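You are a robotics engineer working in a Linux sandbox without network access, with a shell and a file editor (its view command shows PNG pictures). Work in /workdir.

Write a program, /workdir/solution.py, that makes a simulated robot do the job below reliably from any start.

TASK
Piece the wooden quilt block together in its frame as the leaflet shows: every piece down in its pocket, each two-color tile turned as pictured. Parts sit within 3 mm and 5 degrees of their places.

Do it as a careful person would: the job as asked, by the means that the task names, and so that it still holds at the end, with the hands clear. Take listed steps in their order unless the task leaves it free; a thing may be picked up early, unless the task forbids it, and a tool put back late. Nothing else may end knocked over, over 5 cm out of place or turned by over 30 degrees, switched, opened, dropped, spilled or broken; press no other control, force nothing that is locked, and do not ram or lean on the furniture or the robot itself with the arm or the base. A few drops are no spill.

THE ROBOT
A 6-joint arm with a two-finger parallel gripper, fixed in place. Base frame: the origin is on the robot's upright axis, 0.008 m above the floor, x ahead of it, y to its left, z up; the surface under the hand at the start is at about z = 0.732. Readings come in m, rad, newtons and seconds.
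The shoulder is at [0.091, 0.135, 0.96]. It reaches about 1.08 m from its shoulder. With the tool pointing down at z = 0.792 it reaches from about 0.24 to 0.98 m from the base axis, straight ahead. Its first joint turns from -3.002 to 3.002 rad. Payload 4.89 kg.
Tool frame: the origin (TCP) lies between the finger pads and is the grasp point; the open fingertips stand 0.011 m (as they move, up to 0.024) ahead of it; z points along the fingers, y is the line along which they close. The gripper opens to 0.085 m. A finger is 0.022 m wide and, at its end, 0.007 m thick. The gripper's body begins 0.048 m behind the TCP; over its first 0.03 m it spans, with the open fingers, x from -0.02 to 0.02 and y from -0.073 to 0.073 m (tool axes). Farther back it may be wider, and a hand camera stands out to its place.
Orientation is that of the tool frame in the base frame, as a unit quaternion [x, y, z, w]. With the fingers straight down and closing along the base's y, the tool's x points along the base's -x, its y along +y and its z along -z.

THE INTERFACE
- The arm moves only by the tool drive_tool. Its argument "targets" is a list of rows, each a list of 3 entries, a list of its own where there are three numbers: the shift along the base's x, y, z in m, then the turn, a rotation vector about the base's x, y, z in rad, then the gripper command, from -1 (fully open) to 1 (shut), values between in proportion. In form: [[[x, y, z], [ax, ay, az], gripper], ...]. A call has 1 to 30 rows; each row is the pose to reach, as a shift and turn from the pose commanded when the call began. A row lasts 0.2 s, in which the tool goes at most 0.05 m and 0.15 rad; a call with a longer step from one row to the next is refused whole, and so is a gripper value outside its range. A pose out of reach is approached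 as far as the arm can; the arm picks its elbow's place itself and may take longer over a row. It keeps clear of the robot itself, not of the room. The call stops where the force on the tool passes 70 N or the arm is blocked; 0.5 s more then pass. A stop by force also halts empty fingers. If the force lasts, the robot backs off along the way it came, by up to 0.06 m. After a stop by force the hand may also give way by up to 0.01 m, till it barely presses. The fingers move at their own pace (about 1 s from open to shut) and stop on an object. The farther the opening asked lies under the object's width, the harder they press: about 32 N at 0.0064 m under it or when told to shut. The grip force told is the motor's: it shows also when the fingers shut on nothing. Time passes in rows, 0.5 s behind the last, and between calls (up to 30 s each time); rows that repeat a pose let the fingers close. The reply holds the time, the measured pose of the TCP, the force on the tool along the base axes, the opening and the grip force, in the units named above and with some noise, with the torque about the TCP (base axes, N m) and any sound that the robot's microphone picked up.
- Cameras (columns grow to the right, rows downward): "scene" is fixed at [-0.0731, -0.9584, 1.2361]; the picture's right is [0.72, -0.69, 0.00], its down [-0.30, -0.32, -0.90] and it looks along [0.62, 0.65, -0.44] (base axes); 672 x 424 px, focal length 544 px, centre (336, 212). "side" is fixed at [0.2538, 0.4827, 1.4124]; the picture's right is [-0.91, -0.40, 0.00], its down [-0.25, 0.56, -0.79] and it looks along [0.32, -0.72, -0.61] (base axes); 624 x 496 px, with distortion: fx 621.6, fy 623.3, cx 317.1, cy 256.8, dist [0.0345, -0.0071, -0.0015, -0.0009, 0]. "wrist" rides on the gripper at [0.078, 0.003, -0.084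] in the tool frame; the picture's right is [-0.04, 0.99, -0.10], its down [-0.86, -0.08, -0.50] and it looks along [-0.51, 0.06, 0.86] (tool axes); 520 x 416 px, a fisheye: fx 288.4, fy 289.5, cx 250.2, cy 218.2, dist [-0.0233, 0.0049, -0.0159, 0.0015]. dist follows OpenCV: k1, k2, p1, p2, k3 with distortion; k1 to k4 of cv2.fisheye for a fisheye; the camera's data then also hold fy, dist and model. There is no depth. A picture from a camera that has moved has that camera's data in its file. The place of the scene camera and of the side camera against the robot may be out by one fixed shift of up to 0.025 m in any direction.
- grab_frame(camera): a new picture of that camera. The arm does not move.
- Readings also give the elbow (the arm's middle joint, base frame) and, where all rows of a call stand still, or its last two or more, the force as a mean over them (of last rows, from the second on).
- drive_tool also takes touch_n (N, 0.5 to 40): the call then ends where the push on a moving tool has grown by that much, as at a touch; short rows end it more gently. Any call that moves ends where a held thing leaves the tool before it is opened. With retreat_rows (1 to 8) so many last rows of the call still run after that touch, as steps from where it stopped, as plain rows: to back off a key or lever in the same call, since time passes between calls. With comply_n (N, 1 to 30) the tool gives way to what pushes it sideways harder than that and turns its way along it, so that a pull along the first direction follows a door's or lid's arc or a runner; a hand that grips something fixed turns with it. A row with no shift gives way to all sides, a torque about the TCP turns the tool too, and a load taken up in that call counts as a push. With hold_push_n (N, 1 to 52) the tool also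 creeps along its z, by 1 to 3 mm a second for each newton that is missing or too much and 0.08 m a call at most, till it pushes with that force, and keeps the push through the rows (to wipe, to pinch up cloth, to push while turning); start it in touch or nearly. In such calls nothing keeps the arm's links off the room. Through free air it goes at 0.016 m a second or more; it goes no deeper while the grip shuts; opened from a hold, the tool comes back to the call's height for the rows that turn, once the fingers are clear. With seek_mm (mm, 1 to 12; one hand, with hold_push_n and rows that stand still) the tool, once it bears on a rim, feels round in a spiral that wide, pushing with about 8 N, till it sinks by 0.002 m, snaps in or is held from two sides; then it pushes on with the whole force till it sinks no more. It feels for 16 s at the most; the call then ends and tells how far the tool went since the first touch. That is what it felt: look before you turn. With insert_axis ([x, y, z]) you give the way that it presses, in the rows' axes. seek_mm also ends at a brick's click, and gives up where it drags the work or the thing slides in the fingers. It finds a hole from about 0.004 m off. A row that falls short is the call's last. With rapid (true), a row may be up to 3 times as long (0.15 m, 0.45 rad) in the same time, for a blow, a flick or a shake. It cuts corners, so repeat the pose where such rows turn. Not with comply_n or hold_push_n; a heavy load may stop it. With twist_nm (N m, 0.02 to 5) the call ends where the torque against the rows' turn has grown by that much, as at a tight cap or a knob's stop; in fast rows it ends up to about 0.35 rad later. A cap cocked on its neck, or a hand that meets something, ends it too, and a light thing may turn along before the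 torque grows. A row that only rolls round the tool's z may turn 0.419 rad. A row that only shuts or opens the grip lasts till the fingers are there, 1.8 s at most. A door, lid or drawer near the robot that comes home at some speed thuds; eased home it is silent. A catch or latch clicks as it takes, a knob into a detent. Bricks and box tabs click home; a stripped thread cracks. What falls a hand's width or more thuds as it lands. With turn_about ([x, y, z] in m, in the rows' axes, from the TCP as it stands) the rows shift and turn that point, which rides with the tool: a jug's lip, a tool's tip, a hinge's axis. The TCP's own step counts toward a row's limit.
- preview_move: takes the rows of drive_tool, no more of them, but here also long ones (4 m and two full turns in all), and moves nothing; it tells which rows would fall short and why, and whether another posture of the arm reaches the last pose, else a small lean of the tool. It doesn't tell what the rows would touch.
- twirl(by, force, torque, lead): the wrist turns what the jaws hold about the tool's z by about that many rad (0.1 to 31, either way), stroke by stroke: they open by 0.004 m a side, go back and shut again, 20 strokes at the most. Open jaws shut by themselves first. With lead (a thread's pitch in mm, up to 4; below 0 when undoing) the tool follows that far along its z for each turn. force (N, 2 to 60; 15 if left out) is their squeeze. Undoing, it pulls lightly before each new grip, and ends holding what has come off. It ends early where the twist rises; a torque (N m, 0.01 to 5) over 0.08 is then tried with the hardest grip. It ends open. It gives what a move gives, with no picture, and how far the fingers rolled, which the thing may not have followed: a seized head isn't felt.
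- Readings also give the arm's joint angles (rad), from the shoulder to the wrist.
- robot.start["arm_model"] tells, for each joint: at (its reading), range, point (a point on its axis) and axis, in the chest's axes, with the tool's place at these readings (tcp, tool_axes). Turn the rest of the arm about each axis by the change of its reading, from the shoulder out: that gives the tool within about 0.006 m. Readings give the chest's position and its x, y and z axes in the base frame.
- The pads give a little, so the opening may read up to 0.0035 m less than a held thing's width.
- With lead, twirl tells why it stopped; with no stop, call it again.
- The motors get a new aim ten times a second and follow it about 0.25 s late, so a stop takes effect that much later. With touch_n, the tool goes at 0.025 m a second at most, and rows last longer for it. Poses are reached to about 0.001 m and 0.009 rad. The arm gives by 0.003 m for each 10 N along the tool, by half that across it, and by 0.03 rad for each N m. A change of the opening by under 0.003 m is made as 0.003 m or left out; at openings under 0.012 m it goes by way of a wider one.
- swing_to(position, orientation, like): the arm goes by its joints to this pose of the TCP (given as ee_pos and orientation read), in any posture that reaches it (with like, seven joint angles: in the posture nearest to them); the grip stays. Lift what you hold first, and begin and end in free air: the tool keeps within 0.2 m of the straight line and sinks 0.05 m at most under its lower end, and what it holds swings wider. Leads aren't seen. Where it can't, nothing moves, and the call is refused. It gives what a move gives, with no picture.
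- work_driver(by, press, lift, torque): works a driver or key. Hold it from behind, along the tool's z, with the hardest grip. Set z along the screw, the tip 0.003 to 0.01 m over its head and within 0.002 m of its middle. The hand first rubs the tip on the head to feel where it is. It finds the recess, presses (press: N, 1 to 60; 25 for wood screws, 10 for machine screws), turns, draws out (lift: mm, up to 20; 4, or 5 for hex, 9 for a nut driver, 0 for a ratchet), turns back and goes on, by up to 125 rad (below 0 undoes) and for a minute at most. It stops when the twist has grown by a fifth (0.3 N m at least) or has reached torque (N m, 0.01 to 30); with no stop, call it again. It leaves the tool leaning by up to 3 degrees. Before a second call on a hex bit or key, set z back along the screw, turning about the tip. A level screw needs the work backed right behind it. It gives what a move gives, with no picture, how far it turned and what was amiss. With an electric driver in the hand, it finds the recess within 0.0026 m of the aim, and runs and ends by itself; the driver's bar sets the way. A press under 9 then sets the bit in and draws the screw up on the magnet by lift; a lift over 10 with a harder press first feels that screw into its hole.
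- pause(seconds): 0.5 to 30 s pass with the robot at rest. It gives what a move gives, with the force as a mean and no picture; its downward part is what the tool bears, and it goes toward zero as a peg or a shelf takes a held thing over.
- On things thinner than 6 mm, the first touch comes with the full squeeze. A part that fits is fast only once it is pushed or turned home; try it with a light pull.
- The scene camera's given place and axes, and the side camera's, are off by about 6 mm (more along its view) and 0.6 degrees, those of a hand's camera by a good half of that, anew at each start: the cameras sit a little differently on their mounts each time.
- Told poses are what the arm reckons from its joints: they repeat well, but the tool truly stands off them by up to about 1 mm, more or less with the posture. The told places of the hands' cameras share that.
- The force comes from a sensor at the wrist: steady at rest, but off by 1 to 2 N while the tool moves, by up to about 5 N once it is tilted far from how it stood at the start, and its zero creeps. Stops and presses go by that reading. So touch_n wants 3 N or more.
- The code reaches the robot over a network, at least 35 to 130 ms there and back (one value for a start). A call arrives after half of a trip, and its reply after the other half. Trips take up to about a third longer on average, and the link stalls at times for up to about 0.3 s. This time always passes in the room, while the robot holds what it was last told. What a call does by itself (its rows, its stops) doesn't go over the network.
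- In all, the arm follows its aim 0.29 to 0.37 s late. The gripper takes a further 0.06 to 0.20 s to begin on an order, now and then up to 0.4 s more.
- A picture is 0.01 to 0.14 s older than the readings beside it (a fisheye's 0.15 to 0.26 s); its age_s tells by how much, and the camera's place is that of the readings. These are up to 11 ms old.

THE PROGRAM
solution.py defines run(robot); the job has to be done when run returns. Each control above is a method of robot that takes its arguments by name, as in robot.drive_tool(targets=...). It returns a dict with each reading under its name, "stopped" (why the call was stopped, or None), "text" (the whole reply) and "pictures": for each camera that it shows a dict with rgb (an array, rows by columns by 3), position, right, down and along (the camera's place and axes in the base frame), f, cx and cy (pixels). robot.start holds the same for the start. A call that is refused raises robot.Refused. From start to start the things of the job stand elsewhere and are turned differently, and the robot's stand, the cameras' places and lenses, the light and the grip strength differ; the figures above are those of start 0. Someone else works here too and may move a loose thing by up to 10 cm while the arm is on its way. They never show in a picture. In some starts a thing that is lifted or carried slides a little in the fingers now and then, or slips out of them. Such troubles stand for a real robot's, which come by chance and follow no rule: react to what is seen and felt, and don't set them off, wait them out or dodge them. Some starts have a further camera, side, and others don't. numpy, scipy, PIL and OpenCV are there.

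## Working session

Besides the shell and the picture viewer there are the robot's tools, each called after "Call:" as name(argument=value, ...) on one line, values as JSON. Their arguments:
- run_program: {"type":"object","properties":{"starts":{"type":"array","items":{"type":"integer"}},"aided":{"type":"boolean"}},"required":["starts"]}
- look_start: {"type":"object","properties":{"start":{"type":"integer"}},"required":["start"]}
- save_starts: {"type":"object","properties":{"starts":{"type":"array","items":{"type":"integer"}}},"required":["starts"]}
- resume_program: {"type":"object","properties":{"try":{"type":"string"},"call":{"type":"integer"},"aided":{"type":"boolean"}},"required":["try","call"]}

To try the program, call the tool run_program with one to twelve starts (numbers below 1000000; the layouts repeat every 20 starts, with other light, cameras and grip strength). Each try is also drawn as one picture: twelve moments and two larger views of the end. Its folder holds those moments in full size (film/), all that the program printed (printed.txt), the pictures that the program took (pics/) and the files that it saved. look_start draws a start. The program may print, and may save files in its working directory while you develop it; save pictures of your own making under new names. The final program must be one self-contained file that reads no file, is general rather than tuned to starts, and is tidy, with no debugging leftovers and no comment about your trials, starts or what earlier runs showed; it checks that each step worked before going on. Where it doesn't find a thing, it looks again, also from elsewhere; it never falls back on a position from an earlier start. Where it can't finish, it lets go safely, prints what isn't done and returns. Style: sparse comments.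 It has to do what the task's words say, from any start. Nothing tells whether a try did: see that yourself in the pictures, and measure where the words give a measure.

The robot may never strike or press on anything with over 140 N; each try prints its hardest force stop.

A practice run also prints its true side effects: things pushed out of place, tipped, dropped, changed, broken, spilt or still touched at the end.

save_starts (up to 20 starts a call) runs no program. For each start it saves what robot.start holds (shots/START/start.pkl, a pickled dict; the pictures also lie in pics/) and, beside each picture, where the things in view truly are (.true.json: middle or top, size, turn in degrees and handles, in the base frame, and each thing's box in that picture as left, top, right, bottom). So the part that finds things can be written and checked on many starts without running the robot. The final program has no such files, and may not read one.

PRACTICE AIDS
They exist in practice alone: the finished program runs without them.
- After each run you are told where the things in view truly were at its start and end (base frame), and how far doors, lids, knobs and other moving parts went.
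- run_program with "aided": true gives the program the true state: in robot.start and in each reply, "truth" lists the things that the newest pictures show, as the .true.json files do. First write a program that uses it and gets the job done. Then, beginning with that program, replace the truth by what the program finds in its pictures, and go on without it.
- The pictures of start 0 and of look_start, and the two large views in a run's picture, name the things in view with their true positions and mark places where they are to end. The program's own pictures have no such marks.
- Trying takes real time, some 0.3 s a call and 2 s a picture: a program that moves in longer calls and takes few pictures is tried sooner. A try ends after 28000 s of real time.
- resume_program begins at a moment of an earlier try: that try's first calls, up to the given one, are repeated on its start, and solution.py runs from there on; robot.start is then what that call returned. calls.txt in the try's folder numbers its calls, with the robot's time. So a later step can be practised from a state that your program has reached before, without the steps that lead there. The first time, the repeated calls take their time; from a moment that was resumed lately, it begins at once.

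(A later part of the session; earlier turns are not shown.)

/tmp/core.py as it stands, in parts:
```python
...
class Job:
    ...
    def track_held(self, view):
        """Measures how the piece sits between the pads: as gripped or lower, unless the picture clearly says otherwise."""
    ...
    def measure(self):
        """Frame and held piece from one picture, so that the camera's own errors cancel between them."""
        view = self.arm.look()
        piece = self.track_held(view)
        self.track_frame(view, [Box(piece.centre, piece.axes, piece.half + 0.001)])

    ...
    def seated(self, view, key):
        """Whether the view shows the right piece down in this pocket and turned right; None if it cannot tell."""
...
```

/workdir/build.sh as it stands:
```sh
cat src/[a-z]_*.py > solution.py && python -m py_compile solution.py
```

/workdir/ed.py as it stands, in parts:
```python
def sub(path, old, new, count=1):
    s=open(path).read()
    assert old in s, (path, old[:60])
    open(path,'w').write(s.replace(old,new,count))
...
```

```bash
cd /workdir && cat src/e_arm.py; sed -n 1,330p src/f_job.py
```

```text
class Trouble(Exception):
    """A step did not work out."""


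class Lost(Exception):
    """No further piece of a kind is to be found."""


def pointing(yaw, lean=(0.0, 0.0, 0.0)):
    return rot(lean) @ rot_z(yaw) @ DOWN


def yaw_and_lean(axes):
    across = np.cross(UP, -axes[:, 2])
    lean = unit(across) * np.arctan2(np.linalg.norm(across), -axes[2, 2])
    upright = rot(-lean) @ axes @ DOWN
    return np.arctan2(upright[1, 0], upright[0, 0]), lean


def blend(start, end, t):
    """A pose part of the way from start to end. The yaw never wraps, which keeps the wrist within its range."""
    (yaw0, lean0), (yaw1, lean1) = yaw_and_lean(start[1]), yaw_and_lean(end[1])
    return start[0] + t * (end[0] - start[0]), pointing(yaw0 + t * (yaw1 - yaw0), lean0 + t * (lean1 - lean0))


def path(waypoints, stride=0.045, swing=0.125):
    """Poses a row apart that lead from the first waypoint through the others."""
    poses = []
    for start, end in zip(waypoints, waypoints[1:]):
        (yaw0, lean0), (yaw1, lean1) = yaw_and_lean(start[1]), yaw_and_lean(end[1])
        turn = np.hypot(yaw1 - yaw0, np.linalg.norm(lean1 - lean0))
        count = int(np.ceil(max(np.linalg.norm(end[0] - start[0]) / stride, turn / swing, 1)))
        poses += [blend(start, end, (k + 1) / count) for k in range(count)]
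    return poses


class Arm:
    def __init__(self, robot):
        self.robot = robot
        self.grip = -1.0
        self.mount = np.zeros(6)
        self.gain = np.ones(3, np.float32)
        self.read(robot.start)
        self.aim = self.pose
        camera = View(robot.start["pictures"]["wrist"])
        self.camera = (camera.eye - 0.015 * camera.axes[:, 2] - self.position) @ self.axes

    def read(self, reply):
        self.position = np.array(reply["ee_pos"], float)
        self.axes = Rotation.from_quat(reply["orientation"]).as_matrix()
        self.gap = float(np.clip(reply["finger_gap"], 0, MAX_GAP))
        self.force = np.array(reply["force"], float)

    @property
    def pose(self):
        return self.position, self.axes

    def follow(self, poses, **options):
        """Drives through the poses, one to a row, and keeps track of the commanded pose. Returns why it stopped."""
        for first in range(0, len(poses), 22):
            part = poses[first:first + 22]
            rows = [[(p - self.aim[0]).tolist(), rotvec(axes @ self.aim[1].T).tolist(), self.grip] for p, axes in part]
            try:
                reply = self.robot.drive_tool(targets=rows, **options)
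            except self.robot.Refused as refusal:
                raise Trouble(f"a move was refused ({refusal})") from refusal
            self.read(reply)
            stopped = reply["stopped"]
            if stopped and "row's line" in stopped:
                self.aim = min(path([self.aim] + part, 0.0002, 0.004), key=self.distance_to)
            elif stopped or np.linalg.norm(self.position - part[-1][0]) > 0.008:
                self.aim, stopped = self.pose, stopped or "fell short"
            else:
                self.aim = part[-1]
            if stopped:
                return stopped
        return None

    def distance_to(self, pose):
        return np.hypot(np.linalg.norm(pose[0] - self.position), 0.04 * np.linalg.norm(pose[1] - self.axes))

    def move(self, *waypoints, stride=0.045):
        """Goes through free air and comes to rest, so that a picture may follow."""
        stopped = self.follow(path([self.aim, *waypoints], stride) + [waypoints[-1]] * 2)
        if stopped:
            raise Trouble("the piece slipped out of the fingers" if "left the tool" in stopped else f"a move {stopped}")
        self.aim = blend(self.aim, self.pose, 0.15 if self.distance_to(self.aim) < 0.002 else 1.0)

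    def feel(self, *waypoints, force, stride=0.004):
        """Goes slowly, stopping at a touch. Tells whether it was stopped."""
        stopped = self.follow(path([self.aim, *waypoints], stride, 30 * stride) + [waypoints[-1]], touch_n=force)
        if stopped and "left the tool" in stopped:
            raise Trouble("the piece slipped out of the fingers")
        return bool(stopped)

    def set_gap(self, gap):
        self.grip = float(np.clip(1 - 2 * gap / MAX_GAP, -1, 1))
        self.follow([self.aim] * 3)

    def look(self):
        view = View(self.robot.grab_frame(camera="wrist")["pictures"]["wrist"], self.mount, (*self.pose, self.gap))
        view.rgb = view.rgb * self.gain
        return view

    def hand_points(self, gap):
        """Points on the skin of the fingertips and of the rest of the hand, in the tool's axes."""
        tip, inner = tip_reach(gap), gap / 2
        tips = [Box((0, side * (inner + 0.0035), tip - 0.009), np.eye(3), (0.011, 0.0035, 0.009)).skin(0.004)
                for side in (-1, 1)]
        outline = np.array([(0.011, inner + 0.008, tip - 0.018), (0.011, inner + 0.015, tip - 0.024),
                            (0.012, inner + 0.017, tip - 0.038), (0.014, inner + 0.031, tip - 0.047),
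                            (0.014, 0.063 + 0.1 * gap, -0.062), (0.014, 0.065 + 0.06 * gap, -0.072),
                            (0.014, 0.060 + 0.1 * gap, -0.085)])
        line = np.concatenate([np.linspace(a, b, 4) for a, b in zip(outline, outline[1:])])
        body = [line * [x, y, 1] for x in (-1, 0, 1) for y in (-1, 1)]
        ring = np.array([(np.cos(a), np.sin(a), 0) for a in np.arange(16) * np.pi / 8])
        body += [ring * radius - UP * back for radius, back in ((0.038, 0.07), (0.04, 0.11), (0.042, 0.16), (0.055, 0.22))]
        ball = unit(np.array([p for p in itertools.product((-1, 0, 1), repeat=3) if any(p)]))
        return np.concatenate(tips), np.concatenate(body + [self.camera + 0.033 * ball])


def within_reach(position, axes):
    """Whether the elbow and the last joint can give this pose, with the elbow up."""
    yaw, lean = yaw_and_lean(axes)
    wrist = position - 0.242 * axes[:, 2] - (0.06, 0.0, 0.96)
    first_joint = np.arctan2(wrist[1], wrist[0]) - np.arcsin(min(0.134 / np.hypot(*wrist[:2]), 1))
    across = rot_z(first_joint)[:, 1]
    stretch = np.linalg.norm(wrist - 0.134 * across + 0.1 * unit(np.cross(across, axes[:, 2])))
    return 0.16 < stretch < 0.8 and abs(yaw) < 2.4 and abs(yaw - first_joint) < 2.8 and np.linalg.norm(lean) < 0.85


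TRAVEL = 0.075
CARRY = 0.06
GRIP_DEPTH = 0.0102
SYMMETRY = {"yellow": (0, 1, 2, 3), "orange": (0, 1, 2, 3), "blue": (0, 2), "red": (0,), "green": (0,)}
NAMES = {"yellow": "yellow tile", "red": "red tile", "green": "green tile", "blue": "strip", "orange": "corner block"}


def note(*a):
    pass


class Grasp:
    """A way to take a piece: the tool's pose, the opening to come down with, and the piece in the tool's axes."""

    def __init__(self, piece, turns, offset, pitch, spare):
        self.axes = piece.axes @ rot_z(turns * np.pi / 2) @ DOWN
        self.width = 2 * piece.half[1 - turns % 2]
        self.opening = self.width + 2 * spare
        tips = piece.world(UP * (piece.half[2] - GRIP_DEPTH * piece.scale + 0.0013 * bool(pitch))) + offset * self.axes[:, 0]
        self.axes = self.axes @ rot([0, pitch, 0])
        self.position = tips - tip_reach(self.width) * self.axes[:, 2]
        self.held = in_hand(piece, self.position, self.axes)
        self.risk = abs(offset) / piece.half[0] * (1 if piece.kind == "blue" else 3) + 2.5 * abs(pitch)
        self.cost = 0.0

    def back(self, distance):
        return self.position - distance * self.axes[:, 2], self.axes

    def unlike(self, other):
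        return np.linalg.norm(self.position - other.position) + 0.04 * np.linalg.norm(self.axes - other.axes)


def in_hand(piece, position, axes):
    return piece.posed((piece.centre - position) @ axes, axes.T @ piece.axes)


def in_room(held, position, axes):
    return held.posed(position + axes @ held.centre, axes @ held.axes)


def between_pads(held):
    """The piece as the closing fingers leave it: centred, with two faces flat on the pads."""
    k = np.argmax(np.abs(held.axes[1]))
    turn = np.cross(held.axes[:, k] * np.sign(held.axes[1, k]), [0, 1, 0])
    return held.posed(held.centre * [1, 0, 1], rot(turn) @ held.axes)


def swing_of(held):
    return np.arctan2(-held.axes[0, 2], -held.axes[2, 2])


def pose_for(held, centre, axes):
    """The tool's pose that brings the held piece to this one."""
    tool = axes @ held.axes.T
    return centre - tool @ held.centre, tool


class Job:
    def __init__(self, robot):
        self.robot = robot
        self.arm = Arm(robot)
        self.frame = self.leaflet = self.held = self.gripped = self.bounds = None
        self.plan, self.filled, self.order = {}, {}, []
        self.loose, self.failures = [], []

    # Getting to know the scene

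    def locate_frame(self):
        height = max(self.arm.position[2], BENCH_Z + 0.27)
        fixed = [name for name in self.robot.start["pictures"] if name != "wrist"]
        guesses = sorted((find_frame(View(self.robot.start["pictures"][name])) for name in fixed), key=lambda g: -g[0])
        spots = [frame.centre[:2] - (0.1, 0) for score, frame in guesses if score > 0.7]
        for x, y in spots + [(0.42, y) for y in (0.0, -0.3, 0.25)]:
            self.arm.move((np.array([np.clip(x, 0.36, 0.56), np.clip(y, -0.4, 0.3), height]), DOWN))
            view = self.arm.look()
            score, frame = find_frame(view)
            frame, share = fit_frame(view, find_frame(view, frame)[1], (0.02, 0.02, 1e-4, 0.1, 0.1), (5, 3, 2))
            note('frame', score, share, frame.pose)
            if score > 1.2 and share > 0.6:
                self.frame = frame
                return view
        raise Trouble("the frame is not to be seen")

    def look_from(self, offset, yaw=0.0, lean=(0.0, 0.0, 0.0)):
        self.travel(self.frame.beside(offset), self.frame.axes @ pointing(yaw, lean))
        return self.arm.look()

    def calibrate_camera(self, overview):
        views = [overview, self.look_from((-0.04, 0, 0.13))]
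        self.frame = calibrate(views, self.frame)[0]
        views += [self.look_from((-0.01, 0, 0.09), 1.4), self.look_from((0, -0.04, 0.09), 0, (0.42, 0, 0)),
                  self.look_from((0, 0, 0.055)), self.look_from((0, 0.04, 0.09), 0, (-0.42, 0, 0)),
                  self.look_from((-0.01, 0, 0.09), -1.4)]
        self.frame, mount, shares = calibrate(views, self.frame)
        note('calibrated', self.frame.pose, mount, np.array(shares))
        if np.median(shares) < 0.6:
            raise Trouble("the hand camera's views of the frame do not agree")
        self.arm.mount = mount
        return views

    def read_leaflet(self, views):
        """Reads the pattern until two pictures agree, then the sheet's place and the order of the steps."""
        readings = []
        for offset in ((-0.01, -0.02, 0.2), (0.02, -0.12, 0.15), (-0.01, -0.1, 0.22), (-0.01, 0.06, 0.22),
                       (0.01, -0.17, 0.17), (0.0, 0.12, 0.16)):
            view = self.look_from(offset, 0, (0, -0.7, 0))
            views.append(view)
            if not readings:
                gain = white_gain(view)
                self.arm.gain = self.arm.gain * gain
                for earlier in views:
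                    earlier.rgb = earlier.rgb * gain
            pixels = find_plan(view, self.frame)
            tiles = pixels and read_tiles(view, pixels)
            readings.append(tiles)
            note('leaflet', tiles and ''.join(a[0] + str(b) for a, b in tiles.values()))
            if tiles and readings.count(tiles) > 1:
                sheet, agreement = locate_leaflet([views[2]] + views[6:], view, pixels, self.frame)
                order = read_order(views[7:], sheet) if agreement > 0.6 else None
                note('sheet', (sheet.centre - self.frame.centre) @ self.frame.axes, agreement, order)
                if order:
                    break
        else:
            raise Trouble("the leaflet cannot be read")
        self.order = order
        self.leaflet = Box(sheet.world((0.03, *SHEET_MIDDLE)), sheet.axes, (0.03, *SHEET_HALF))
        for (i, j), (_, half) in POCKETS.items():
            plain = "yellow" if i == j == 0 else "orange" if i * j else "blue"
            self.plan[i, j] = tiles.get((i, j), (plain, int(half[1] > half[0])))

    def seat(self, key):
        return self.frame.seat(key, *self.plan[key])

    def seats(self):
        return [self.seat(key) for key in self.filled]

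    def missing(self, kind):
        return [key for key in self.plan if self.plan[key][0] == kind and key not in self.filled]

    def unaccounted(self, kind):
        return len(self.missing(kind)) - sum(p.kind == kind and p.quality > 0.72 for p in self.loose)

    def observe(self, view, thorough=True):
        """Brings the list of loose pieces up to date with this view. Returns those that it shows."""
        shown, kept, seats = [], [], self.seats()
        for piece in self.loose:
            others = [p for p in self.loose + seats if p is not piece and p.distance(piece.centre) < 0.12] + [self.leaflet]
            steep = unit(view.eye - piece.centre)[2] > 0.68
            if not steep or view.sees(piece.world(piece.top_points() * piece.half * [1.4, 1.4, 1]), others).mean() < 0.9:
                kept.append(piece)
                continue
            again = fit_piece([view], piece, (0.004, 0.004, 0.003, 0.03, 0.03, 0.1), (5, 3, 2), others)
            if again.quality > 0.88:
                shown.append(again)
        kinds = [k for k in HUES if len(self.missing(k)) > sum(p.kind == k and p.quality > 0.8 for p in shown + kept)]
        for piece in find_pieces(view, self.frame, kinds, shown + seats, [self.leaflet], thorough):
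            twin = next((p for p in kept if p.kind == piece.kind and p.distance(piece.centre) < 0.006), None)
            if twin is None or piece.quality > twin.quality:
                kept = [p for p in kept if p is not twin]
                shown.append(piece)
        self.loose = [p for kind in HUES for p in sorted((p for p in shown + kept if p.kind == kind),
                                                        key=lambda p: -p.quality)[:len(self.missing(kind))]]
        return [p for p in shown if p in self.loose]

    def survey(self, kinds):
        """Looks over the bench, from more and more places, until all pieces of these kinds are found."""
        spots = [(-0.05, -0.24, 0.18), (-0.05, 0.0, 0.2), (-0.05, 0.22, 0.18), (-0.07, 0.36, 0.18), (0.04, 0.32, 0.17),
                 (-0.13, 0.2, 0.17), (-0.13, -0.1, 0.17), (-0.09, -0.34, 0.18), (0.03, -0.33, 0.17), (0.02, -0.17, 0.14),
                 (0.0, 0.0, 0.13), (0.02, 0.17, 0.14)]
        for count, offset in enumerate(spots):
            try:
                self.observe(self.look_from(offset, -self.frame.yaw), count > 3 or self.bounds is not None)
            except Trouble as e:
                note('survey', e)
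                continue
            note('survey', offset, [int(self.unaccounted(k)) for k in kinds])
            if all(self.unaccounted(kind) <= 0 for kind in kinds):
                break
        note('loose', ' '.join('%s%.2f' % (p.kind[0], p.quality) for p in self.loose))
        if self.bounds is None:
            ways = np.array([np.cross(self.leaflet.axes[:, 1], UP), self.leaflet.axes[:, 1], -self.leaflet.axes[:, 1]])
            corners = np.concatenate([box.corners() for box in self.loose + [self.frame.box()]])
            self.bounds = ways, (corners @ ways.T).max(0)

    def track_frame(self, view, others=()):
        frame, share = fit_frame(view, self.frame, (0.001, 0.001, 1e-5, 0.006, 1e-6), (5, 3, 2), self.filled,
                                 [*others, *self.loose])
        note('  frame', 1000 * (frame.pose - self.frame.pose)[[0, 1, 3]], share)
        if share < 0.6:
            raise Trouble("the frame is not where it was")
        self.frame = frame

    def frame_guesses(self, view):
        """Where the frame may be: where it was, where its lattice shows, or under a piece like one that is in it."""
        def moved(centre, yaw):
            return Frame([*centre[:2], old.top, old.yaw + wrap(yaw - old.yaw, np.pi / 2), old.scale])

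        old = self.frame
        yield old
        rough = find_frame(view)[1]
        rough = find_frame(view, moved(rough.centre, rough.yaw))[1]
        yield moved(rough.centre, rough.yaw)
        for key in list(self.filled)[:1]:
            tops = Frame(old.pose + [0, 0, THICK - POCKET_DEPTH, 0, 0])
            for piece in find_pieces(view, tops, [self.plan[key][0]], screens=[self.leaflet]):
                frame = moved(piece.centre, np.arctan2(piece.axes[1, 0], piece.axes[0, 0]))
                yield moved(frame.world(-np.append(POCKETS[key][0], 0)), frame.yaw)

    def refind_frame(self):
        for offset in ((-0.04, 0, 0.12), (-0.06, 0, 0.2), (-0.09, 0.1, 0.22), (-0.09, -0.1, 0.22)):
            view = self.look_from(offset)
            for guess in self.frame_guesses(view):
                frame, share = fit_frame(view, guess, (0.01, 0.01, 1e-5, 0.05, 1e-6), (6, 4, 3, 2), self.filled, self.loose)
                note('refind', share, frame.pose)
                if share > 0.65:
                    self.frame = frame
                    return
        raise Trouble("the frame is not to be seen")

    # Planning

    def leaflet_room(self, points, poses):
        return min(self.leaflet.distance(position + points @ axes.T).min() for position, axes in poses)

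    def route(self, start, end):
        """Waypoints from start to end that keep the hand and what it holds off the leaflet."""
        if self.leaflet is None:
            return [end]
        points = np.concatenate([*self.arm.hand_points(self.arm.gap)] + ([self.held.skin()] if self.held else []))
        wanted = min(0.02, self.leaflet_room(points, [start, end]) - 0.001)
        ahead = np.cross(self.leaflet.axes[:, 1], UP)
        foot = (self.leaflet.corners() @ ahead).min()
        routes = [[end]] + [[(p - ahead * max(p @ ahead - foot + room, 0), a) for p, a in (start, end)] + [end]
                            for room in (0.08, 0.11, 0.15)]
        return next((r for r in routes if self.leaflet_room(points, path([start] + r, 0.01)) >= wanted), routes[-1])

    def travel(self, position, axes):
        self.arm.move(*self.route(self.arm.aim, (position, axes)))

    def carry(self, position, axes):
        """Takes the held piece away from the bench's edge and to above this pose, no higher than it has to go."""
        start, ahead = self.arm.aim, self.frame.axes[:, 0]
        inward = start[0] + ahead * np.clip((self.frame.centre - start[0]) @ ahead - 0.07, 0, 0.07), start[1]
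        waypoints = [start, inward] if np.linalg.norm(position - start[0]) > 0.1 else [start]
        boxes = self.seats() + self.loose
        clearance = 0.008 + 0.08 * self.held.half.max()
        height, poses = start[0][2], []
        for p, a in [start] + path(waypoints + self.route(waypoints[-1], (position, axes)), 0.03):
            points = in_room(self.held, p, a).skin(0.012)
            below = [box.summit() for box in boxes if box.distance(points * [1, 1, 0] + box.centre * UP).min() < 0.04]
            height = max(height, p[2] + max(below + [self.frame.top]) + clearance - points[:, 2].min())
            poses.append((np.append(p[:2], height), a))
        self.arm.move(*path([start, poses[0]], 0.012), *poses)

    def rise(self):
        position, axes = self.arm.aim
        height = self.frame.top + (CARRY if self.held else TRAVEL) - position[2]
        if height > 0.002:
            back = position - axes[:, 2] * min(height, 0.02)
            self.arm.move((back, axes), (np.append(back[:2], position[2] + height), axes), stride=0.02)

    def placement(self, held, keys):
        """The best way to put the held piece into one of these pockets: (cost, key, quarter turns, lean)."""
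        if abs(swing_of(held)) > 0.2:
            return None
        _, body = self.arm.hand_points(2 * np.abs(held.axes[1]) @ held.half + 0.006)
        options = []
        for key, extra in itertools.product(keys, SYMMETRY[held.kind]):
            turns, seat = self.plan[key][1] + extra, self.seat(key)
            for lean in np.radians((0, 2, 4, 6, 8, 10, 12) if key[0] > 0 else (0,)):
                pose = pose_for(held, seat.centre, self.frame.axes @ rot([0, -lean, 0]) @ rot_z(turns * np.pi / 2))
                if not within_reach(*pose):
                    break
                if self.leaflet_room(body, [pose]) > 0.003:
                    options.append((4 * lean + 0.1 * abs(yaw_and_lean(pose[1])[0]) - 0.02 * key[0], key, turns, lean))
                    break
        return min(options, default=None)

    def open_pockets(self, kind, piece=None):
        return [key for key in self.missing(kind) if not self.lying_on(key, piece)]

    def lying_on(self, key, but=None):
        return [p for p in self.loose if p is not but and p.centre[2] > self.frame.top - 0.005
                and self.seat(key).distance(p.skin()).min() < 0.011]

    def rate_grasp(self, piece, near, *way):
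        """The grasp with the opening that leaves most room around the fingers, with its risk and cost."""
        best = None
        for spare in (0.007, 0.005, 0.0035, 0.0025, 0.0017):
            grasp = Grasp(piece, *way, spare)
            tips, body = (grasp.position + part @ grasp.axes.T for part in self.arm.hand_points(grasp.opening))
            points = np.concatenate([tips - back * grasp.axes[:, 2] for back in (0.0015, 0.02)] + [body])
            room = min(spare, *(box.distance(points).min() for box in near))
            if best is None or room > best[0] + 0.0002:
                best = room, grasp, points, body
            if room >= spare:
                break
        room, grasp, points, body = best
        ways, limits = self.bounds
        overhang = ((points @ ways.T).max(0) - np.maximum(limits, (piece.corners() @ ways.T).max(0))).max()
        room = min(room, points[:, 2].min() - piece.corners()[:, 2].min() + 0.001, body[:, 2].min() - self.frame.foot)
        grasp.risk += (1.5 * ramp(room, 0.004, 0.001) + 1000 * max(0.001 - room, 0) + 50 * max(overhang - 0.025, 0)
                       + 500 * max(0.008 - self.leaflet.distance(points).min(), 0))
        placement = self.placement(grasp.held, self.open_pockets(piece.kind, piece))
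        yaw, lean = yaw_and_lean(grasp.axes)
        grasp.cost = (grasp.risk + 1.5 * sum(grasp.unlike(failure) < 0.012 for failure in self.failures) + 0.1 * yaw ** 2
                      + 3 * lean @ lean + (placement[0] if placement else 2.0))
        return grasp

    def grasps(self, piece):
        """Ways to take the piece, the cheapest first. Awkward ones are looked at only if no plain one will do."""
        near = [box for box in self.loose + self.seats() if box is not piece and box.distance(piece.centre) < 0.13]
        strip = piece.kind == "blue"
        offsets = piece.half[0] * np.array([0, -0.15, 0.15, -0.3, 0.3, -0.5, 0.5] if strip else [0, -0.45, 0.45])
        pitches = (0.17, -0.17, 0.35, -0.35, 0.6, -0.6, 0.95, -0.95)[:4 if strip else 8]
        options = []
        for batch in ([(0, 0)], [(offset, 0) for offset in offsets[1:]], [(0, pitch) for pitch in pitches]):
            for turns, way in itertools.product((0, 2) if strip else range(4), batch):
                if within_reach(*Grasp(piece, turns, *way, 0).back(0)):
                    options.append(self.rate_grasp(piece, near + [self.frame.box()], turns, *way))
            if any(grasp.cost < 0.8 for grasp in options):
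                break
        return sorted(options, key=lambda grasp: grasp.cost)

    def choose(self, kind):
        """The next piece to take: whatever lies in the way, else the one with the fewest easy grasps."""
        def rank(piece):
            options = self.grasps(piece)
            if not options:
                return np.inf
```

```bash
cd /workdir && sed -n 331,900p src/f_job.py; cat src/z_dev.py; cat dev.py ed.py
```

```text
            return 3 * (piece.quality <= 0.72) + max(options[0].cost, 0.6) + 0.1 * sum(g.risk < 0.3 for g in options)

        if self.unaccounted(kind) >= len(self.missing(kind)):
            self.survey([kind])
        strays = [p for key in self.missing(kind) for p in self.lying_on(key)]
        strays += [p for p in self.loose if p.kind == kind and p.quality > 0.72 and p.summit() > self.frame.top + 0.012]
        if strays:
            return max(strays, key=lambda p: p.summit())
        piece = min((p for p in self.loose if p.kind == kind), key=rank, default=None)
        if piece is None:
            raise Lost(kind)
        return piece

    # Handling

    def best_grasp(self, piece):
        options = self.grasps(piece)
        if not options:
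            self.loose.remove(piece)
            raise Trouble(f"the {NAMES[piece.kind]} is out of reach")
        return options[0]

    def look_at(self, piece):
        """Looks at a piece from aside of its grasp. Returns the view and the piece as it lies now."""
        axes = pointing(yaw_and_lean(self.best_grasp(piece).axes)[0])
        above = np.append(piece.centre[:2], max(self.frame.top, piece.summit()) + TRAVEL + 0.01) - 0.015 * axes[:, 0]
        _, body = self.arm.hand_points(MAX_GAP)
        middle = self.frame.beside((-0.05, 0, 0))
        spot = min((above + aside * axes[:, 1] for aside in (-0.06, 0.06)), key=lambda p: np.linalg.norm(p - middle)
                   + (not within_reach(p, axes)) + (self.leaflet_room(body, [(p, axes)]) < 0.008))
        while self.leaflet_room(body, [(spot, axes)]) < 0.008:
            spot = spot - 0.005 * self.leaflet.axes[:, 0]
        self.arm.grip = -1.0
        self.travel(spot, axes)
        view = self.arm.look()
        piece.quality = 0.3
        shown = [p for p in self.observe(view) if p.kind == piece.kind and piece.distance(p.centre) < 0.012]
        self.loose = [p for p in self.loose if p is not piece]
        again = min(shown, key=lambda p: np.linalg.norm(p.centre - piece.centre), default=None)
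        note('pick', piece.kind, piece.centre, again and 1000 * (again.centre - piece.centre), again and again.quality)
        if again is None:
            raise Trouble(f"the {NAMES[piece.kind]} is not where it was")
        return view, again

    def pick(self, piece):
        arm, name = self.arm, NAMES[piece.kind]
        aside, piece = self.look_at(piece)
        others = [p for p in self.loose + self.seats() if p is not piece and p.distance(piece.centre) < 0.12]
        grasp = self.best_grasp(piece)
        for _ in range(3):
            self.failures.append(grasp)
            arm.grip = float(1 - 2 * grasp.opening / MAX_GAP)
            self.travel(*grasp.back(0.06))
            if arm.feel(grasp.back(0.035), grasp.back(0.035), force=6):
                raise Trouble(f"the hand met something above the {name}")
            self.loose.remove(piece)
            piece = gauge_piece([aside, arm.look()], piece, self.frame, others)
            note('  exact z', 1000 * (piece.centre[2] + piece.half[2] - self.frame.top), 'tilt', np.degrees(piece.tilt()), piece.quality, 'yaw', np.degrees(yaw_and_lean(grasp.axes)[0]), 'swing', swing_of(grasp.held), 'risk', grasp.risk, 'cost', grasp.cost)
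            if piece.quality < 0.5:
                raise Trouble(f"the {name} looks different from close by")
            self.loose.append(piece)
            planned = self.failures.pop()
            grasp = min(self.grasps(piece), key=lambda g: g.cost + min(10 * g.unlike(planned), 0.7), default=None)
            if grasp is None:
                raise Trouble(f"the {name} is out of reach")
            if grasp.unlike(planned) < 0.025:
                break
            self.rise()
        else:
            raise Trouble(f"the {name} offers no clear grasp")
        self.failures.append(grasp)
        arm.grip = float(1 - 2 * grasp.opening / MAX_GAP)
        if arm.feel(grasp.back(0.022), grasp.back(0.022), grasp.back(0), force=5, stride=0.0035):
            raise Trouble(f"the fingers met something beside the {name}")
        arm.set_gap(0)
        note('  gap', 1000 * arm.gap, 1000 * grasp.width, 'off', 1000 * (arm.position - grasp.position), arm.force)
        if not -0.005 < arm.gap - grasp.width < 0.002:
            arm.set_gap(max(grasp.opening, arm.gap + 0.004))
            raise Trouble(f"the fingers did not close on the {name}")
        self.failures.pop()
        self.loose.remove(piece)
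        self.held = self.gripped = between_pads(in_hand(piece, *arm.pose))

    def holding(self):
        return self.held is not None and self.arm.gap > 2 * self.held.half.min() - 0.006

    def track_held(self, view):
        """Measures how the piece sits between the pads: as gripped or lower, unless the picture clearly says otherwise."""
        held, pose = self.gripped, self.arm.pose
        _, across, downward = np.abs(held.axes) > 0.7
        sliding = np.concatenate([np.where(downward, 0.004, 0.0002), np.full(3, 1e-5)])
        free = np.concatenate([np.where(across, 0.0003, 0.004), np.where(across, 0.08, 1e-5)])
        best = max((fit_piece([view], in_room(held.posed(held.centre + sunk * UP, held.axes), *pose), sliding, (6, 4, 3))
                    for sunk in (0, 0.004, 0.008)), key=lambda p: p.quality + 5 * p.centre[2])
        q0 = best.quality
        wanted = max(best.quality + 0.15, 0.7)
        for swing, x, z in itertools.product((0, -0.15, 0.15, -0.35, 0.35), (0, -0.006, 0.006), (0, 0.005)):
            if best.quality > 0.8:
                break
            pads, turn = (tip_reach(self.arm.gap) - 0.005) * UP, rot([0, swing, 0])
            guess = held.posed(pads + turn @ (held.centre + (x, 0, z) - pads), turn @ held.axes)
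            fit = fit_piece([view], in_room(guess, *pose), free, (9, 6, 4, 3, 2))
            if fit.quality > wanted:
                best, wanted = fit, fit.quality + 0.03
        self.held = in_hand(best, *pose)
        note('  held', 1000 * (self.held.centre - held.centre), np.degrees(swing_of(self.held) - swing_of(held)), q0, best.quality)
        if best.quality < 0.35:
            self.held = held
            raise Trouble(f"the {NAMES[held.kind]} cannot be made out in the fingers")
        return best

    def measure(self):
        """Frame and held piece from one picture, so that the camera's own errors cancel between them."""
        view = self.arm.look()
        piece = self.track_held(view)
        self.track_frame(view, [Box(piece.centre, piece.axes, piece.half + 0.001)])

    def place(self, key, turns, lean):
        """Dips a corner of the piece into the pocket, slides it to the pocket's corner, levels it and lowers it."""
        arm, scale = self.arm, self.frame.scale
        (middle, half), depth = scale * np.array(POCKETS[key]), scale * POCKET_DEPTH
        slopes = np.minimum(0.0028 / half, 0.21)
        last = np.arange(2) == np.argmax(half)
        corner = np.array([1 if key[0] < 0 else -1, 1 if key[1] > 0 else -1])

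        def pose_at(height, shift=0.0, tilt=0):
            pitch, roll = corner * np.maximum(tilt * slopes, (lean, 0))
            tilts = [rot([0, pitch, 0]), rot([-roll, 0, 0])]
            axes = self.frame.axes @ np.matmul(*(tilts if last[0] else tilts[::-1]))
            rim = self.frame.beside([*(middle + corner * (half + shift)), 0])
            centre = rim + axes @ [*(-corner * half), scale * THICK / 2 + height]
            return pose_for(self.held, centre, axes @ rot_z(turns * np.pi / 2))

        note('place', key, turns, np.degrees(lean), np.degrees(yaw_and_lean(pose_at(0)[1])[0]))
        self.carry(*pose_at(0.02))
        self.measure()
        for margin, dip in ((0.0013, -0.003), (0.0018, -0.004), (0.0023, -0.005), (0.0028, -0.005)):
            away, against = -margin - PLAY, margin - PLAY
            hover = arm.aim[0][2] - pose_at(0)[0][2]
            if arm.feel(pose_at(hover), pose_at(0.005, away, 1), pose_at(0.005, away, 1), force=6):
                raise Trouble("something is in the way above the pocket")
            self.measure()
            s1 = arm.feel(pose_at(0.002, away, 1), pose_at(dip, away, 1), force=4, stride=0.0015)
            dip = arm.aim[0][2] - pose_at(0, away, 1)[0][2] + 0.0004
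            s2 = arm.feel(pose_at(dip, away, 1), pose_at(dip, against, 1), pose_at(dip, against, 1),
                     pose_at(dip, against, last), pose_at(dip, against), force=10, stride=0.0015)
            f2 = arm.force
            s3 = arm.feel(pose_at(dip - 0.001), pose_at(-depth - 0.001), force=6, stride=0.0015)
            short = arm.position[2] - pose_at(-depth)[0][2]
            note('  insert', 1000 * margin, s1, s2, s3, 'dip', 1000 * dip, 'end', 1000 * (arm.position - pose_at(-depth)[0]), f2, arm.force)
            if short < 0.002 or self.seated(arm.look(), key):
                return self.release()
            arm.move((arm.aim[0] + 0.005 * UP, arm.aim[1]), pose_at(0.008), stride=0.004)
        raise Trouble(f"the {NAMES[self.held.kind]} does not go into its pocket")

    def release(self):
        piece = in_room(self.held, *self.arm.pose)
        self.arm.set_gap(2 * np.abs(self.held.axes[1]) @ self.held.half + 0.006)
        self.held = None
        self.rise()
        return piece

    def seated(self, view, key):
        """Whether the view shows the right piece down in this pocket and turned right; None if it cannot tell."""
        wanted = self.seat(key)
        others = [self.seat(k) for k in self.filled if k != key] + [self.frame.box()]
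        others += [p for p in self.loose if p.centre[2] > wanted.centre[2] + 0.01]
        share = colour_share(view, wanted, others)
        if share is None or view.sees(wanted.corners()[1::2], others).mean() < 0.7:
            return None
        piece = fit_piece([view], wanted, (0.0004, 0.0004, 0.004, 0.1, 0.1, 0.03), (7, 4, 3, 2), others)
        rise = (piece.corners() - wanted.corners())[:, 2]
        aside = np.abs(wanted.local(piece.centre)[:2]).max()
        note('  seated', key, 1000 * (piece.centre - wanted.centre), 1000 * rise.max(), share, piece.quality)
        if piece.quality < 0.6:
            return None if share > 0.85 else False
        return bool(abs(rise.mean()) < 0.0028 and rise.max() < 0.0048 and aside < 0.002)

    def set_aside(self):
        """Puts the held piece down on a free spot beside the frame, as level as the hand can."""
        frame, held = self.frame, self.held
        axes = frame.axes @ DOWN @ rot([0, -np.clip(swing_of(held), -0.45, 0.45), 0])
        outline = in_room(held, np.zeros(3), axes).skin()
        points = np.concatenate([outline, np.concatenate(self.arm.hand_points(self.arm.gap + 0.01)) @ axes.T])
        spots = [frame.beside((x, side * y, frame.foot - frame.top - outline[:, 2].min()))
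                 for x in (-0.07, -0.035, 0, 0.035) for side in (-1, 1) for y in np.arange(0.17, 0.3, 0.02)]

        def merit(spot):
            room = min(0.025, *(box.distance(spot + points).min() for box in self.loose + [frame.box(), self.leaflet]))
            return room - 0.02 * np.linalg.norm(spot - self.arm.position) + within_reach(spot, axes)
        spot = max(spots, key=merit)
        note('set aside', spot, merit(spot))
        self.carry(spot, axes)
        if not self.arm.feel((spot + UP * 0.008, axes), force=4):
            self.arm.feel((spot - UP * 0.012, axes), force=4, stride=0.0015)
        self.loose.append(self.release().upright())

    def step(self, kind):
        if self.held is None:
            self.pick(self.choose(kind))
        placement = self.placement(self.held, self.open_pockets(kind)) if self.held.kind == kind else None
        if placement is None:
            return self.set_aside()
        key = placement[1]
        self.place(*placement[1:])
        view = self.arm.look()
        self.track_frame(view, [self.seat(key)])
        if not self.seated(view, key):
            raise Trouble(f"the {NAMES[kind]} may not sit right")
        self.filled[key] = self.plan[key]

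    def inspect(self):
        """Checks every pocket from above and notes which ones hold the right piece, properly seated."""
        verdicts, views = {key: [] for key in self.plan}, []
        for offset in ((-0.04, 0, 0.12), (0.03, -0.05, 0.12), (0.03, 0.05, 0.12)):
            views.append(self.look_from(offset))
            self.track_frame(views[-1])
            for key in self.plan:
                verdicts[key].append(self.seated(views[-1], key))
        self.filled = {key: self.plan[key] for key in [*self.filled, *self.plan]
                       if verdicts[key].count(True) + (key in self.filled) > verdicts[key].count(False)}
        note('inspect', len(self.filled), ' '.join(''.join('?' if v is None else 'ny'[v] for v in vs) for vs in verdicts.values()))
        self.loose = [p for p in self.loose if all(seat.distance(p.centre) > 0 for seat in self.seats())]
        return views

    def recover(self):
        """Gets clear after a step went wrong, and finds out how things lie now."""
        arm = self.arm
        arm.follow([arm.aim] * 4)
        if not self.holding():
            self.held = None
        self.rise()
        if self.held is not None:
            try:
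                return self.track_frame(arm.look(), [in_room(self.held, *arm.pose)])
            except Trouble:
                return self.refind_frame()
        arm.grip = -1.0
        self.travel(arm.position * [1, 1, 0] + (-0.02, 0, self.frame.top + 0.14), DOWN)
        here = arm.look()
        self.refind_frame()
        self.observe(here)
        for view in self.inspect():
            if any(self.unaccounted(kind) > 0 for kind in self.order):
                self.observe(view)
        if any(self.unaccounted(kind) > 0 for kind in self.order):
            self.survey(self.order)

    def prepare(self):
        for attempts_left in (2, 1, 0):
            try:
                self.read_leaflet(self.calibrate_camera(self.locate_frame()))
                return self.survey(self.order)
            except Trouble as trouble:
                if not attempts_left:
                    raise
                print(f"Looking again: {trouble}")

    def assemble(self):
        self.prepare()
        setbacks, upset = 0, False
        for _ in range(6 * len(POCKETS)):
            try:
                if upset:
                    self.recover()
                    if self.held is not None and setbacks % 2 == 0:
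                        self.set_aside()
                    upset = False
                kind = next((kind for kind in self.order if self.missing(kind)), None)
                if kind is not None:
                    self.step(kind)
                    setbacks = 0
                    continue
                self.arm.grip = -1.0
                self.inspect()
                if not any(self.missing(kind) for kind in self.order):
                    return
            except Lost as lost:
                note('LOST', lost)
                self.order.remove(lost.args[0])
            except Trouble as trouble:
                print(f"Trying again: {trouble}")
                note('TROUBLE', trouble)
                setbacks, upset = setbacks + 1, True
                if setbacks > 8:
                    raise
        raise Trouble("too many attempts")

    def withdraw(self):
        """Puts down what is still in the hand and takes the hand clear of the work."""
        arm = self.arm
        if self.holding():
            try:
                self.set_aside()
            except Trouble:
                arm.feel((arm.position * [1, 1, 0] + UP * self.frame.top, arm.aim[1]), force=4, stride=0.003)
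                self.release()
        if self.frame is not None:
            self.held = None
            self.rise()
            self.travel(self.frame.beside((-0.06, 0, 0.2)), DOWN)

    def report(self):
        left = [f"{len(self.missing(kind))} x {name}" for kind, name in NAMES.items() if self.missing(kind)]
        if not self.plan:
            print("Not done: no piece has been placed.")
        else:
            print(f"Not done: still to be placed are {', '.join(left)}." if left else "The quilt block is complete.")


def run(robot):
    job = Job(robot)
    for stage in (job.assemble, job.withdraw):
        try:
            stage()
        except Trouble as trouble:
            print(f"Stopped: {trouble}")
    job.report()


import pickle, time, traceback
np.set_printoptions(precision=3, suppress=True, linewidth=200)
_LOG = []
_CALLS = []
_T = [0, 0]
def note(*a):
    f = lambda x: '%.2f' % x if isinstance(x, (float, np.floating)) else np.array2string(x, precision=2 if np.abs(x).max() > 1.5 else 3) if isinstance(x, np.ndarray) else str(x)
    with open('notes.txt', 'a') as fh:
        fh.write('%4.0f c%d v%d ' % (_T[0], _T[1], len(_LOG) - 1) + ' '.join(map(f, a)) + '\n')
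_run = run
_JOB = []
_init = Job.__init__
def _init2(self, robot):
    _JOB.append(self); _init(self, robot)
Job.__init__ = _init2
class _Spy:
    def __init__(self, r):
        self.r = r; self.start = r.start; self.Refused = r.Refused; self.last = r.start
    def drive_tool(self, **k):
        o = self.r.drive_tool(**k); self.last = o; _T[0] = o['clock']; _T[1] += 1
        _CALLS.append((_T[1], k, {a: b for a, b in o.items() if a not in ('pictures', 'truth')}))
        extra = [l for l in o['text'].split('\n') if 'sound' in l or 'heard' in l or 'thud' in l]
        if o['stopped'] or extra: note('    stop:', o['stopped'], extra, o['force'])
        return o
    def grab_frame(self, camera):
        o = self.r.grab_frame(camera=camera); _T[1] += 1
        j = _JOB[-1]; d = lambda p: p and (p.kind, p.centre, p.axes, p.scale, p.quality)
        _LOG.append(dict(pic=o['pictures'][camera], truth=o.get('truth'), hand=(*j.arm.pose, j.arm.gap), mount=j.arm.mount, gain=j.arm.gain,
                         frame=j.frame and j.frame.pose, held=d(j.held), loose=[d(p) for p in j.loose], filled=set(j.filled), plan=dict(j.plan),
                         leaflet=j.leaflet and (j.leaflet.centre, j.leaflet.axes, j.leaflet.half)))
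        return o
def run(robot):
    t = time.time()
    try:
        _run(_Spy(robot))
    except Exception:
        note('CRASH', traceback.format_exc()); raise
    finally:
        note('END', len(_JOB[-1].filled), 'real', time.time() - t, 'cpu', time.process_time())
        pickle.dump((_LOG, _CALLS), open('log.pkl', 'wb'))
import glob,pickle,time,sys
src=''.join(open(f).read() for f in sorted(glob.glob('/workdir/src/[a-y]_*.py')))
open('/tmp/core.py','w').write(src)
sys.path.insert(0,'/tmp')
import core
from core import *
np.set_printoptions(precision=4,suppress=True,linewidth=170)
def load(path):
    L=pickle.load(open(path+'/log.pkl','rb'))
    out=[]
    for tag,r,g in L:
        out.append((tag,View(g['pictures']['wrist'],hand=(np.array(r['ee_pos']),Rotation.from_quat(r['orientation']).as_matrix(),r['finger_gap']))))
    return L,out
def save(name,ims,cols=3):
    ims=[np.clip(i,0,255).astype(np.uint8) for i in ims]
    while len(ims)%cols: ims.append(ims[0]*0)
    cv2.imwrite(name,np.vstack([np.hstack(ims[i:i+cols]) for i in range(0,len(ims),cols)])[...,::-1])
def draw(v,boxes,k=1.0,gain=1.2,labels=True):
    im=cv2.resize(np.clip(v.rgb*gain,0,255),None,fx=k,fy=k,interpolation=cv2.INTER_CUBIC).clip(0,255).astype(np.uint8)
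    for p in boxes:
        for i,j in itertools.combinations(range(8),2):
            if np.abs(CORNERS[i]-CORNERS[j]).sum()==2:
                L=v.project(p.world((CORNERS[i]+np.linspace(0,1,9)[:,None]*(CORNERS[j]-CORNERS[i]))*p.half))
                cv2.polylines(im,[np.int32(((L+.5)*k-.5)*16)],False,(255,0,255) if CORNERS[i][2]+CORNERS[j][2]==2 else (0,200,200),1,cv2.LINE_AA,4)
        if hasattr(p,'quality') and labels:
            c=v.project(p.world(p.half*[.6,.6,1]))*k; cv2.putText(im,'%s%.2f'%(p.kind[0],p.quality),tuple(np.int32(c)),0,.4,(255,255,255))
    return im
def load2(path):
    L,C=pickle.load(open(path+'/log.pkl','rb'))
    return L,C
def view_of(e):
    v=View(e['pic'],e['mount'],e['hand']); v.rgb=v.rgb*e['gain']; return v
def piece_of(t): return t and Piece(*t)
class FakeRobot:
    Refused=RuntimeError
def job_at(e):
    r=FakeRobot(); r.start=dict(ee_pos=e['hand'][0],orientation=Rotation.from_matrix(e['hand'][1]).as_quat(),finger_gap=e['hand'][2],force=[0,0,0],pictures=dict(wrist=e['pic']))
    j=Job(r); j.frame=Frame(e['frame']); j.plan=e['plan']; j.filled={k:j.plan[k] for k in e['filled']}; j.order=list(HUES)
    j.loose=[piece_of(p) for p in e['loose']]; j.held=piece_of(e['held']); j.gripped=piece_of(e.get('gripped')) or j.held; j.leaflet=Box(*e['leaflet'])
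    j.arm.mount=e['mount']; j.arm.gain=e['gain']
    ways = np.array([np.cross(j.leaflet.axes[:, 1], UP), j.leaflet.axes[:, 1], -j.leaflet.axes[:, 1]])
    j.bounds=e.get('bounds') or (ways,np.full(3,9.))
    return j
NOTES=[]
def fmt(x): return '%.2f' % x if isinstance(x, (float, np.floating)) else np.array2string(x, precision=2) if isinstance(x, np.ndarray) else str(x)
def quiet(*a): NOTES.append(a)
def loud(*a): print(' '.join(map(fmt,a)))
core.note=quiet
def sub(path, old, new, count=1):
    s=open(path).read()
    assert old in s, (path, old[:60])
    open(path,'w').write(s.replace(old,new,count))
def span(path, a, b, new):
    s=open(path).read()
    i=s.index(a); j=s.index(b,i) if b else len(s)
    open(path,'w').write(s[:i]+new+s[j:])
A,B,C,D,E,F,Z=['/workdir/src/'+n+'.py' for n in 'a_geom c_frame b_piece d_leaflet e_arm f_job z_dev'.split()]
```

```bash
cd /workdir && cat > /tmp/e.py <<'EOF'
from ed import *
sub(F,'''    def track_held(self, view):
''','''    def track_held(self, view, doubt):
''')
sub(F,'''        wanted = max(best.quality + 0.15, 0.7)
        for swing''','''        wanted = max(best.quality + (0.12 if doubt else 0.3), 0.7)
        for swing''')
sub(F,'''            if best.quality > 0.8:
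                break
            pads''','''            if wanted > 0.92:
                break
            pads''')
sub(F,'''    def measure(self):
''','''    def measure(self, doubt=False):
''')
sub(F,'piece = self.track_held(view)','piece = self.track_held(view, doubt)')
sub(F,'''            self.measure()
            s1''','''            self.measure(doubt=margin > 0.002)
            s1''')
sub(F,'if not self.seated(view, key):\n            raise','if self.seated(view, key) is False:\n            raise')
sub(F,'rise.max() < 0.0048','rise.max() < 0.0055')
sub(Z,"held=d(j.held),","held=d(j.held), gripped=d(j.gripped), bounds=j.bounds, order=j.order,")
EOF
PYTHONPATH=/workdir python /tmp/e.py && sh build.sh && cat t6.py && cat t10.py && ls runs
```

```text
from dev import *
res=pickle.load(open('/tmp/cal.pkl','rb'))
ims=[]
for s in (22,3,5,12,16,19):
    L,V=load(f'runs/004_start{s}')
    pose,m=res[s];fr=Frame(pose)
    v=V[12][1]; h,sa,va=hsv(v.rgb); w=np.median(v.rgb[(sa<.3)&(va>np.percentile(va,88))],0); g=np.float32(160/w)
    th=L[0][1]['truth'][1:]; best={}; extra=[]; t0=time.time(); bad=[]
    for n,(tag,v) in enumerate(V):
        if tag not in('sv','over'): continue
        v.remount(m); v.rgb=v.rgb*g
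        ps=find_pieces(v,fr,HUES,screens=[Box(fr.beside([.2,0,.1]),fr.axes@rot([0,.35,0]),[.005,.17,.16])])
        if n in(3,14) and s in (22,12,16): ims.append(draw(v,ps))
        for p in ps:
            d=[np.linalg.norm(p.centre-t['centre']) if t['name'].startswith(p.kind) else 1 for t in th];i=int(np.argmin(d))
            if d[i]<.03:
                e=(round(p.quality,2),round(d[i]*1000,1),round(abs(np.degrees(p.tilt())-th[i]['tilt'])))
                best.setdefault(i,[]).append(e)
                if e[1]>5 or e[2]>5: bad.append((p.kind,*e))
            else: extra.append((p.kind[0],*(p.centre-[0,0,fr.top]).round(3).tolist(),round(p.quality,2)))
    f=lambda x:str(x).replace('np.float64','').replace('(','').replace('),',';').replace(')','')
    print(s,'%.1fs'%(time.time()-t0),'missing',[th[i]['name'] for i in range(15) if i not in best],'\n best',' | '.join(th[i]['name'][0]+' %.2f %.0f %d'%max(b) for i,b in sorted(best.items())),'\n extra',' '.join(e[0]+str(e[-1])[1:] for e in sorted(extra,key=lambda e:(e[0],-e[-1]))))
save('/tmp/a.png',ims[0::2]+ims[1::2])
from dev import *
for run,last in (('006_start19',125),('006_start1',135),('006_start7',80),('006_start2',90)):
    L,C=load2('runs/'+run); fr=Frame(L[12]['frame']); shares=[]; errs=[]; t0=time.time(); res={}; bad=[]; prev=-9; hq=[]
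    for i in range(13,last):
        e=L[i]; j=job_at(e); j.frame=fr; v=view_of(e)
        if np.abs((e['hand'][0]-fr.centre)[:2]).max()>0.13: continue
        tf=[t for t in e['truth'] if 'frame' in t['name']][0]['centre']
        true={k for k in j.plan for t in e['truth'] if t['name'].startswith(j.plan[k][0]) and np.abs(t['centre']-j.seat(k).centre).max()<0.0025}
        j.filled.update({k:j.plan[k] for k in true if not (j.held and np.linalg.norm((j.seat(k).centre-j.arm.position)[:2])<0.02)})
        others=[]
        if j.held:
            if L[i-1]['held'] is None: g=j.held
            j.gripped=g
            try: others=[j.track_held(v)]
            except Trouble: pass
            if L[i-2]['held'] is None: n=NOTES[-1]; hq.append('%d%s(%.1f,%.1f,%.0f|%.2f)'%(i,g.kind[0],n[1][0],n[1][2],n[2],n[3]))
        try: j.track_frame(v,others)
        except Trouble: bad.append(i)
        shares.append(NOTES[-1][2]); fr=j.frame; errs.append(1000*(fr.centre-tf)[:2])
        for k in true:
            r=j.seated(v,k); res.setdefault(j.plan[k][0][0],[]).append(r)
            if r is False: print('   FN',i,*map(fmt,NOTES[-1]))
    print(run,'share',np.percentile(shares,[0,10,50]),'bad',bad,'err',np.std(errs,0),np.abs(errs).max(0),'t %.0f'%(time.time()-t0),{k:(v.count(True),v.count(None),v.count(False)) for k,v in res.items()})
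    print(' '.join(hq))
002_start0
004_start12
004_start16
004_start19
004_start22
004_start3
004_start5
005_start1
006_start1
006_start19
006_start2
006_start7
```

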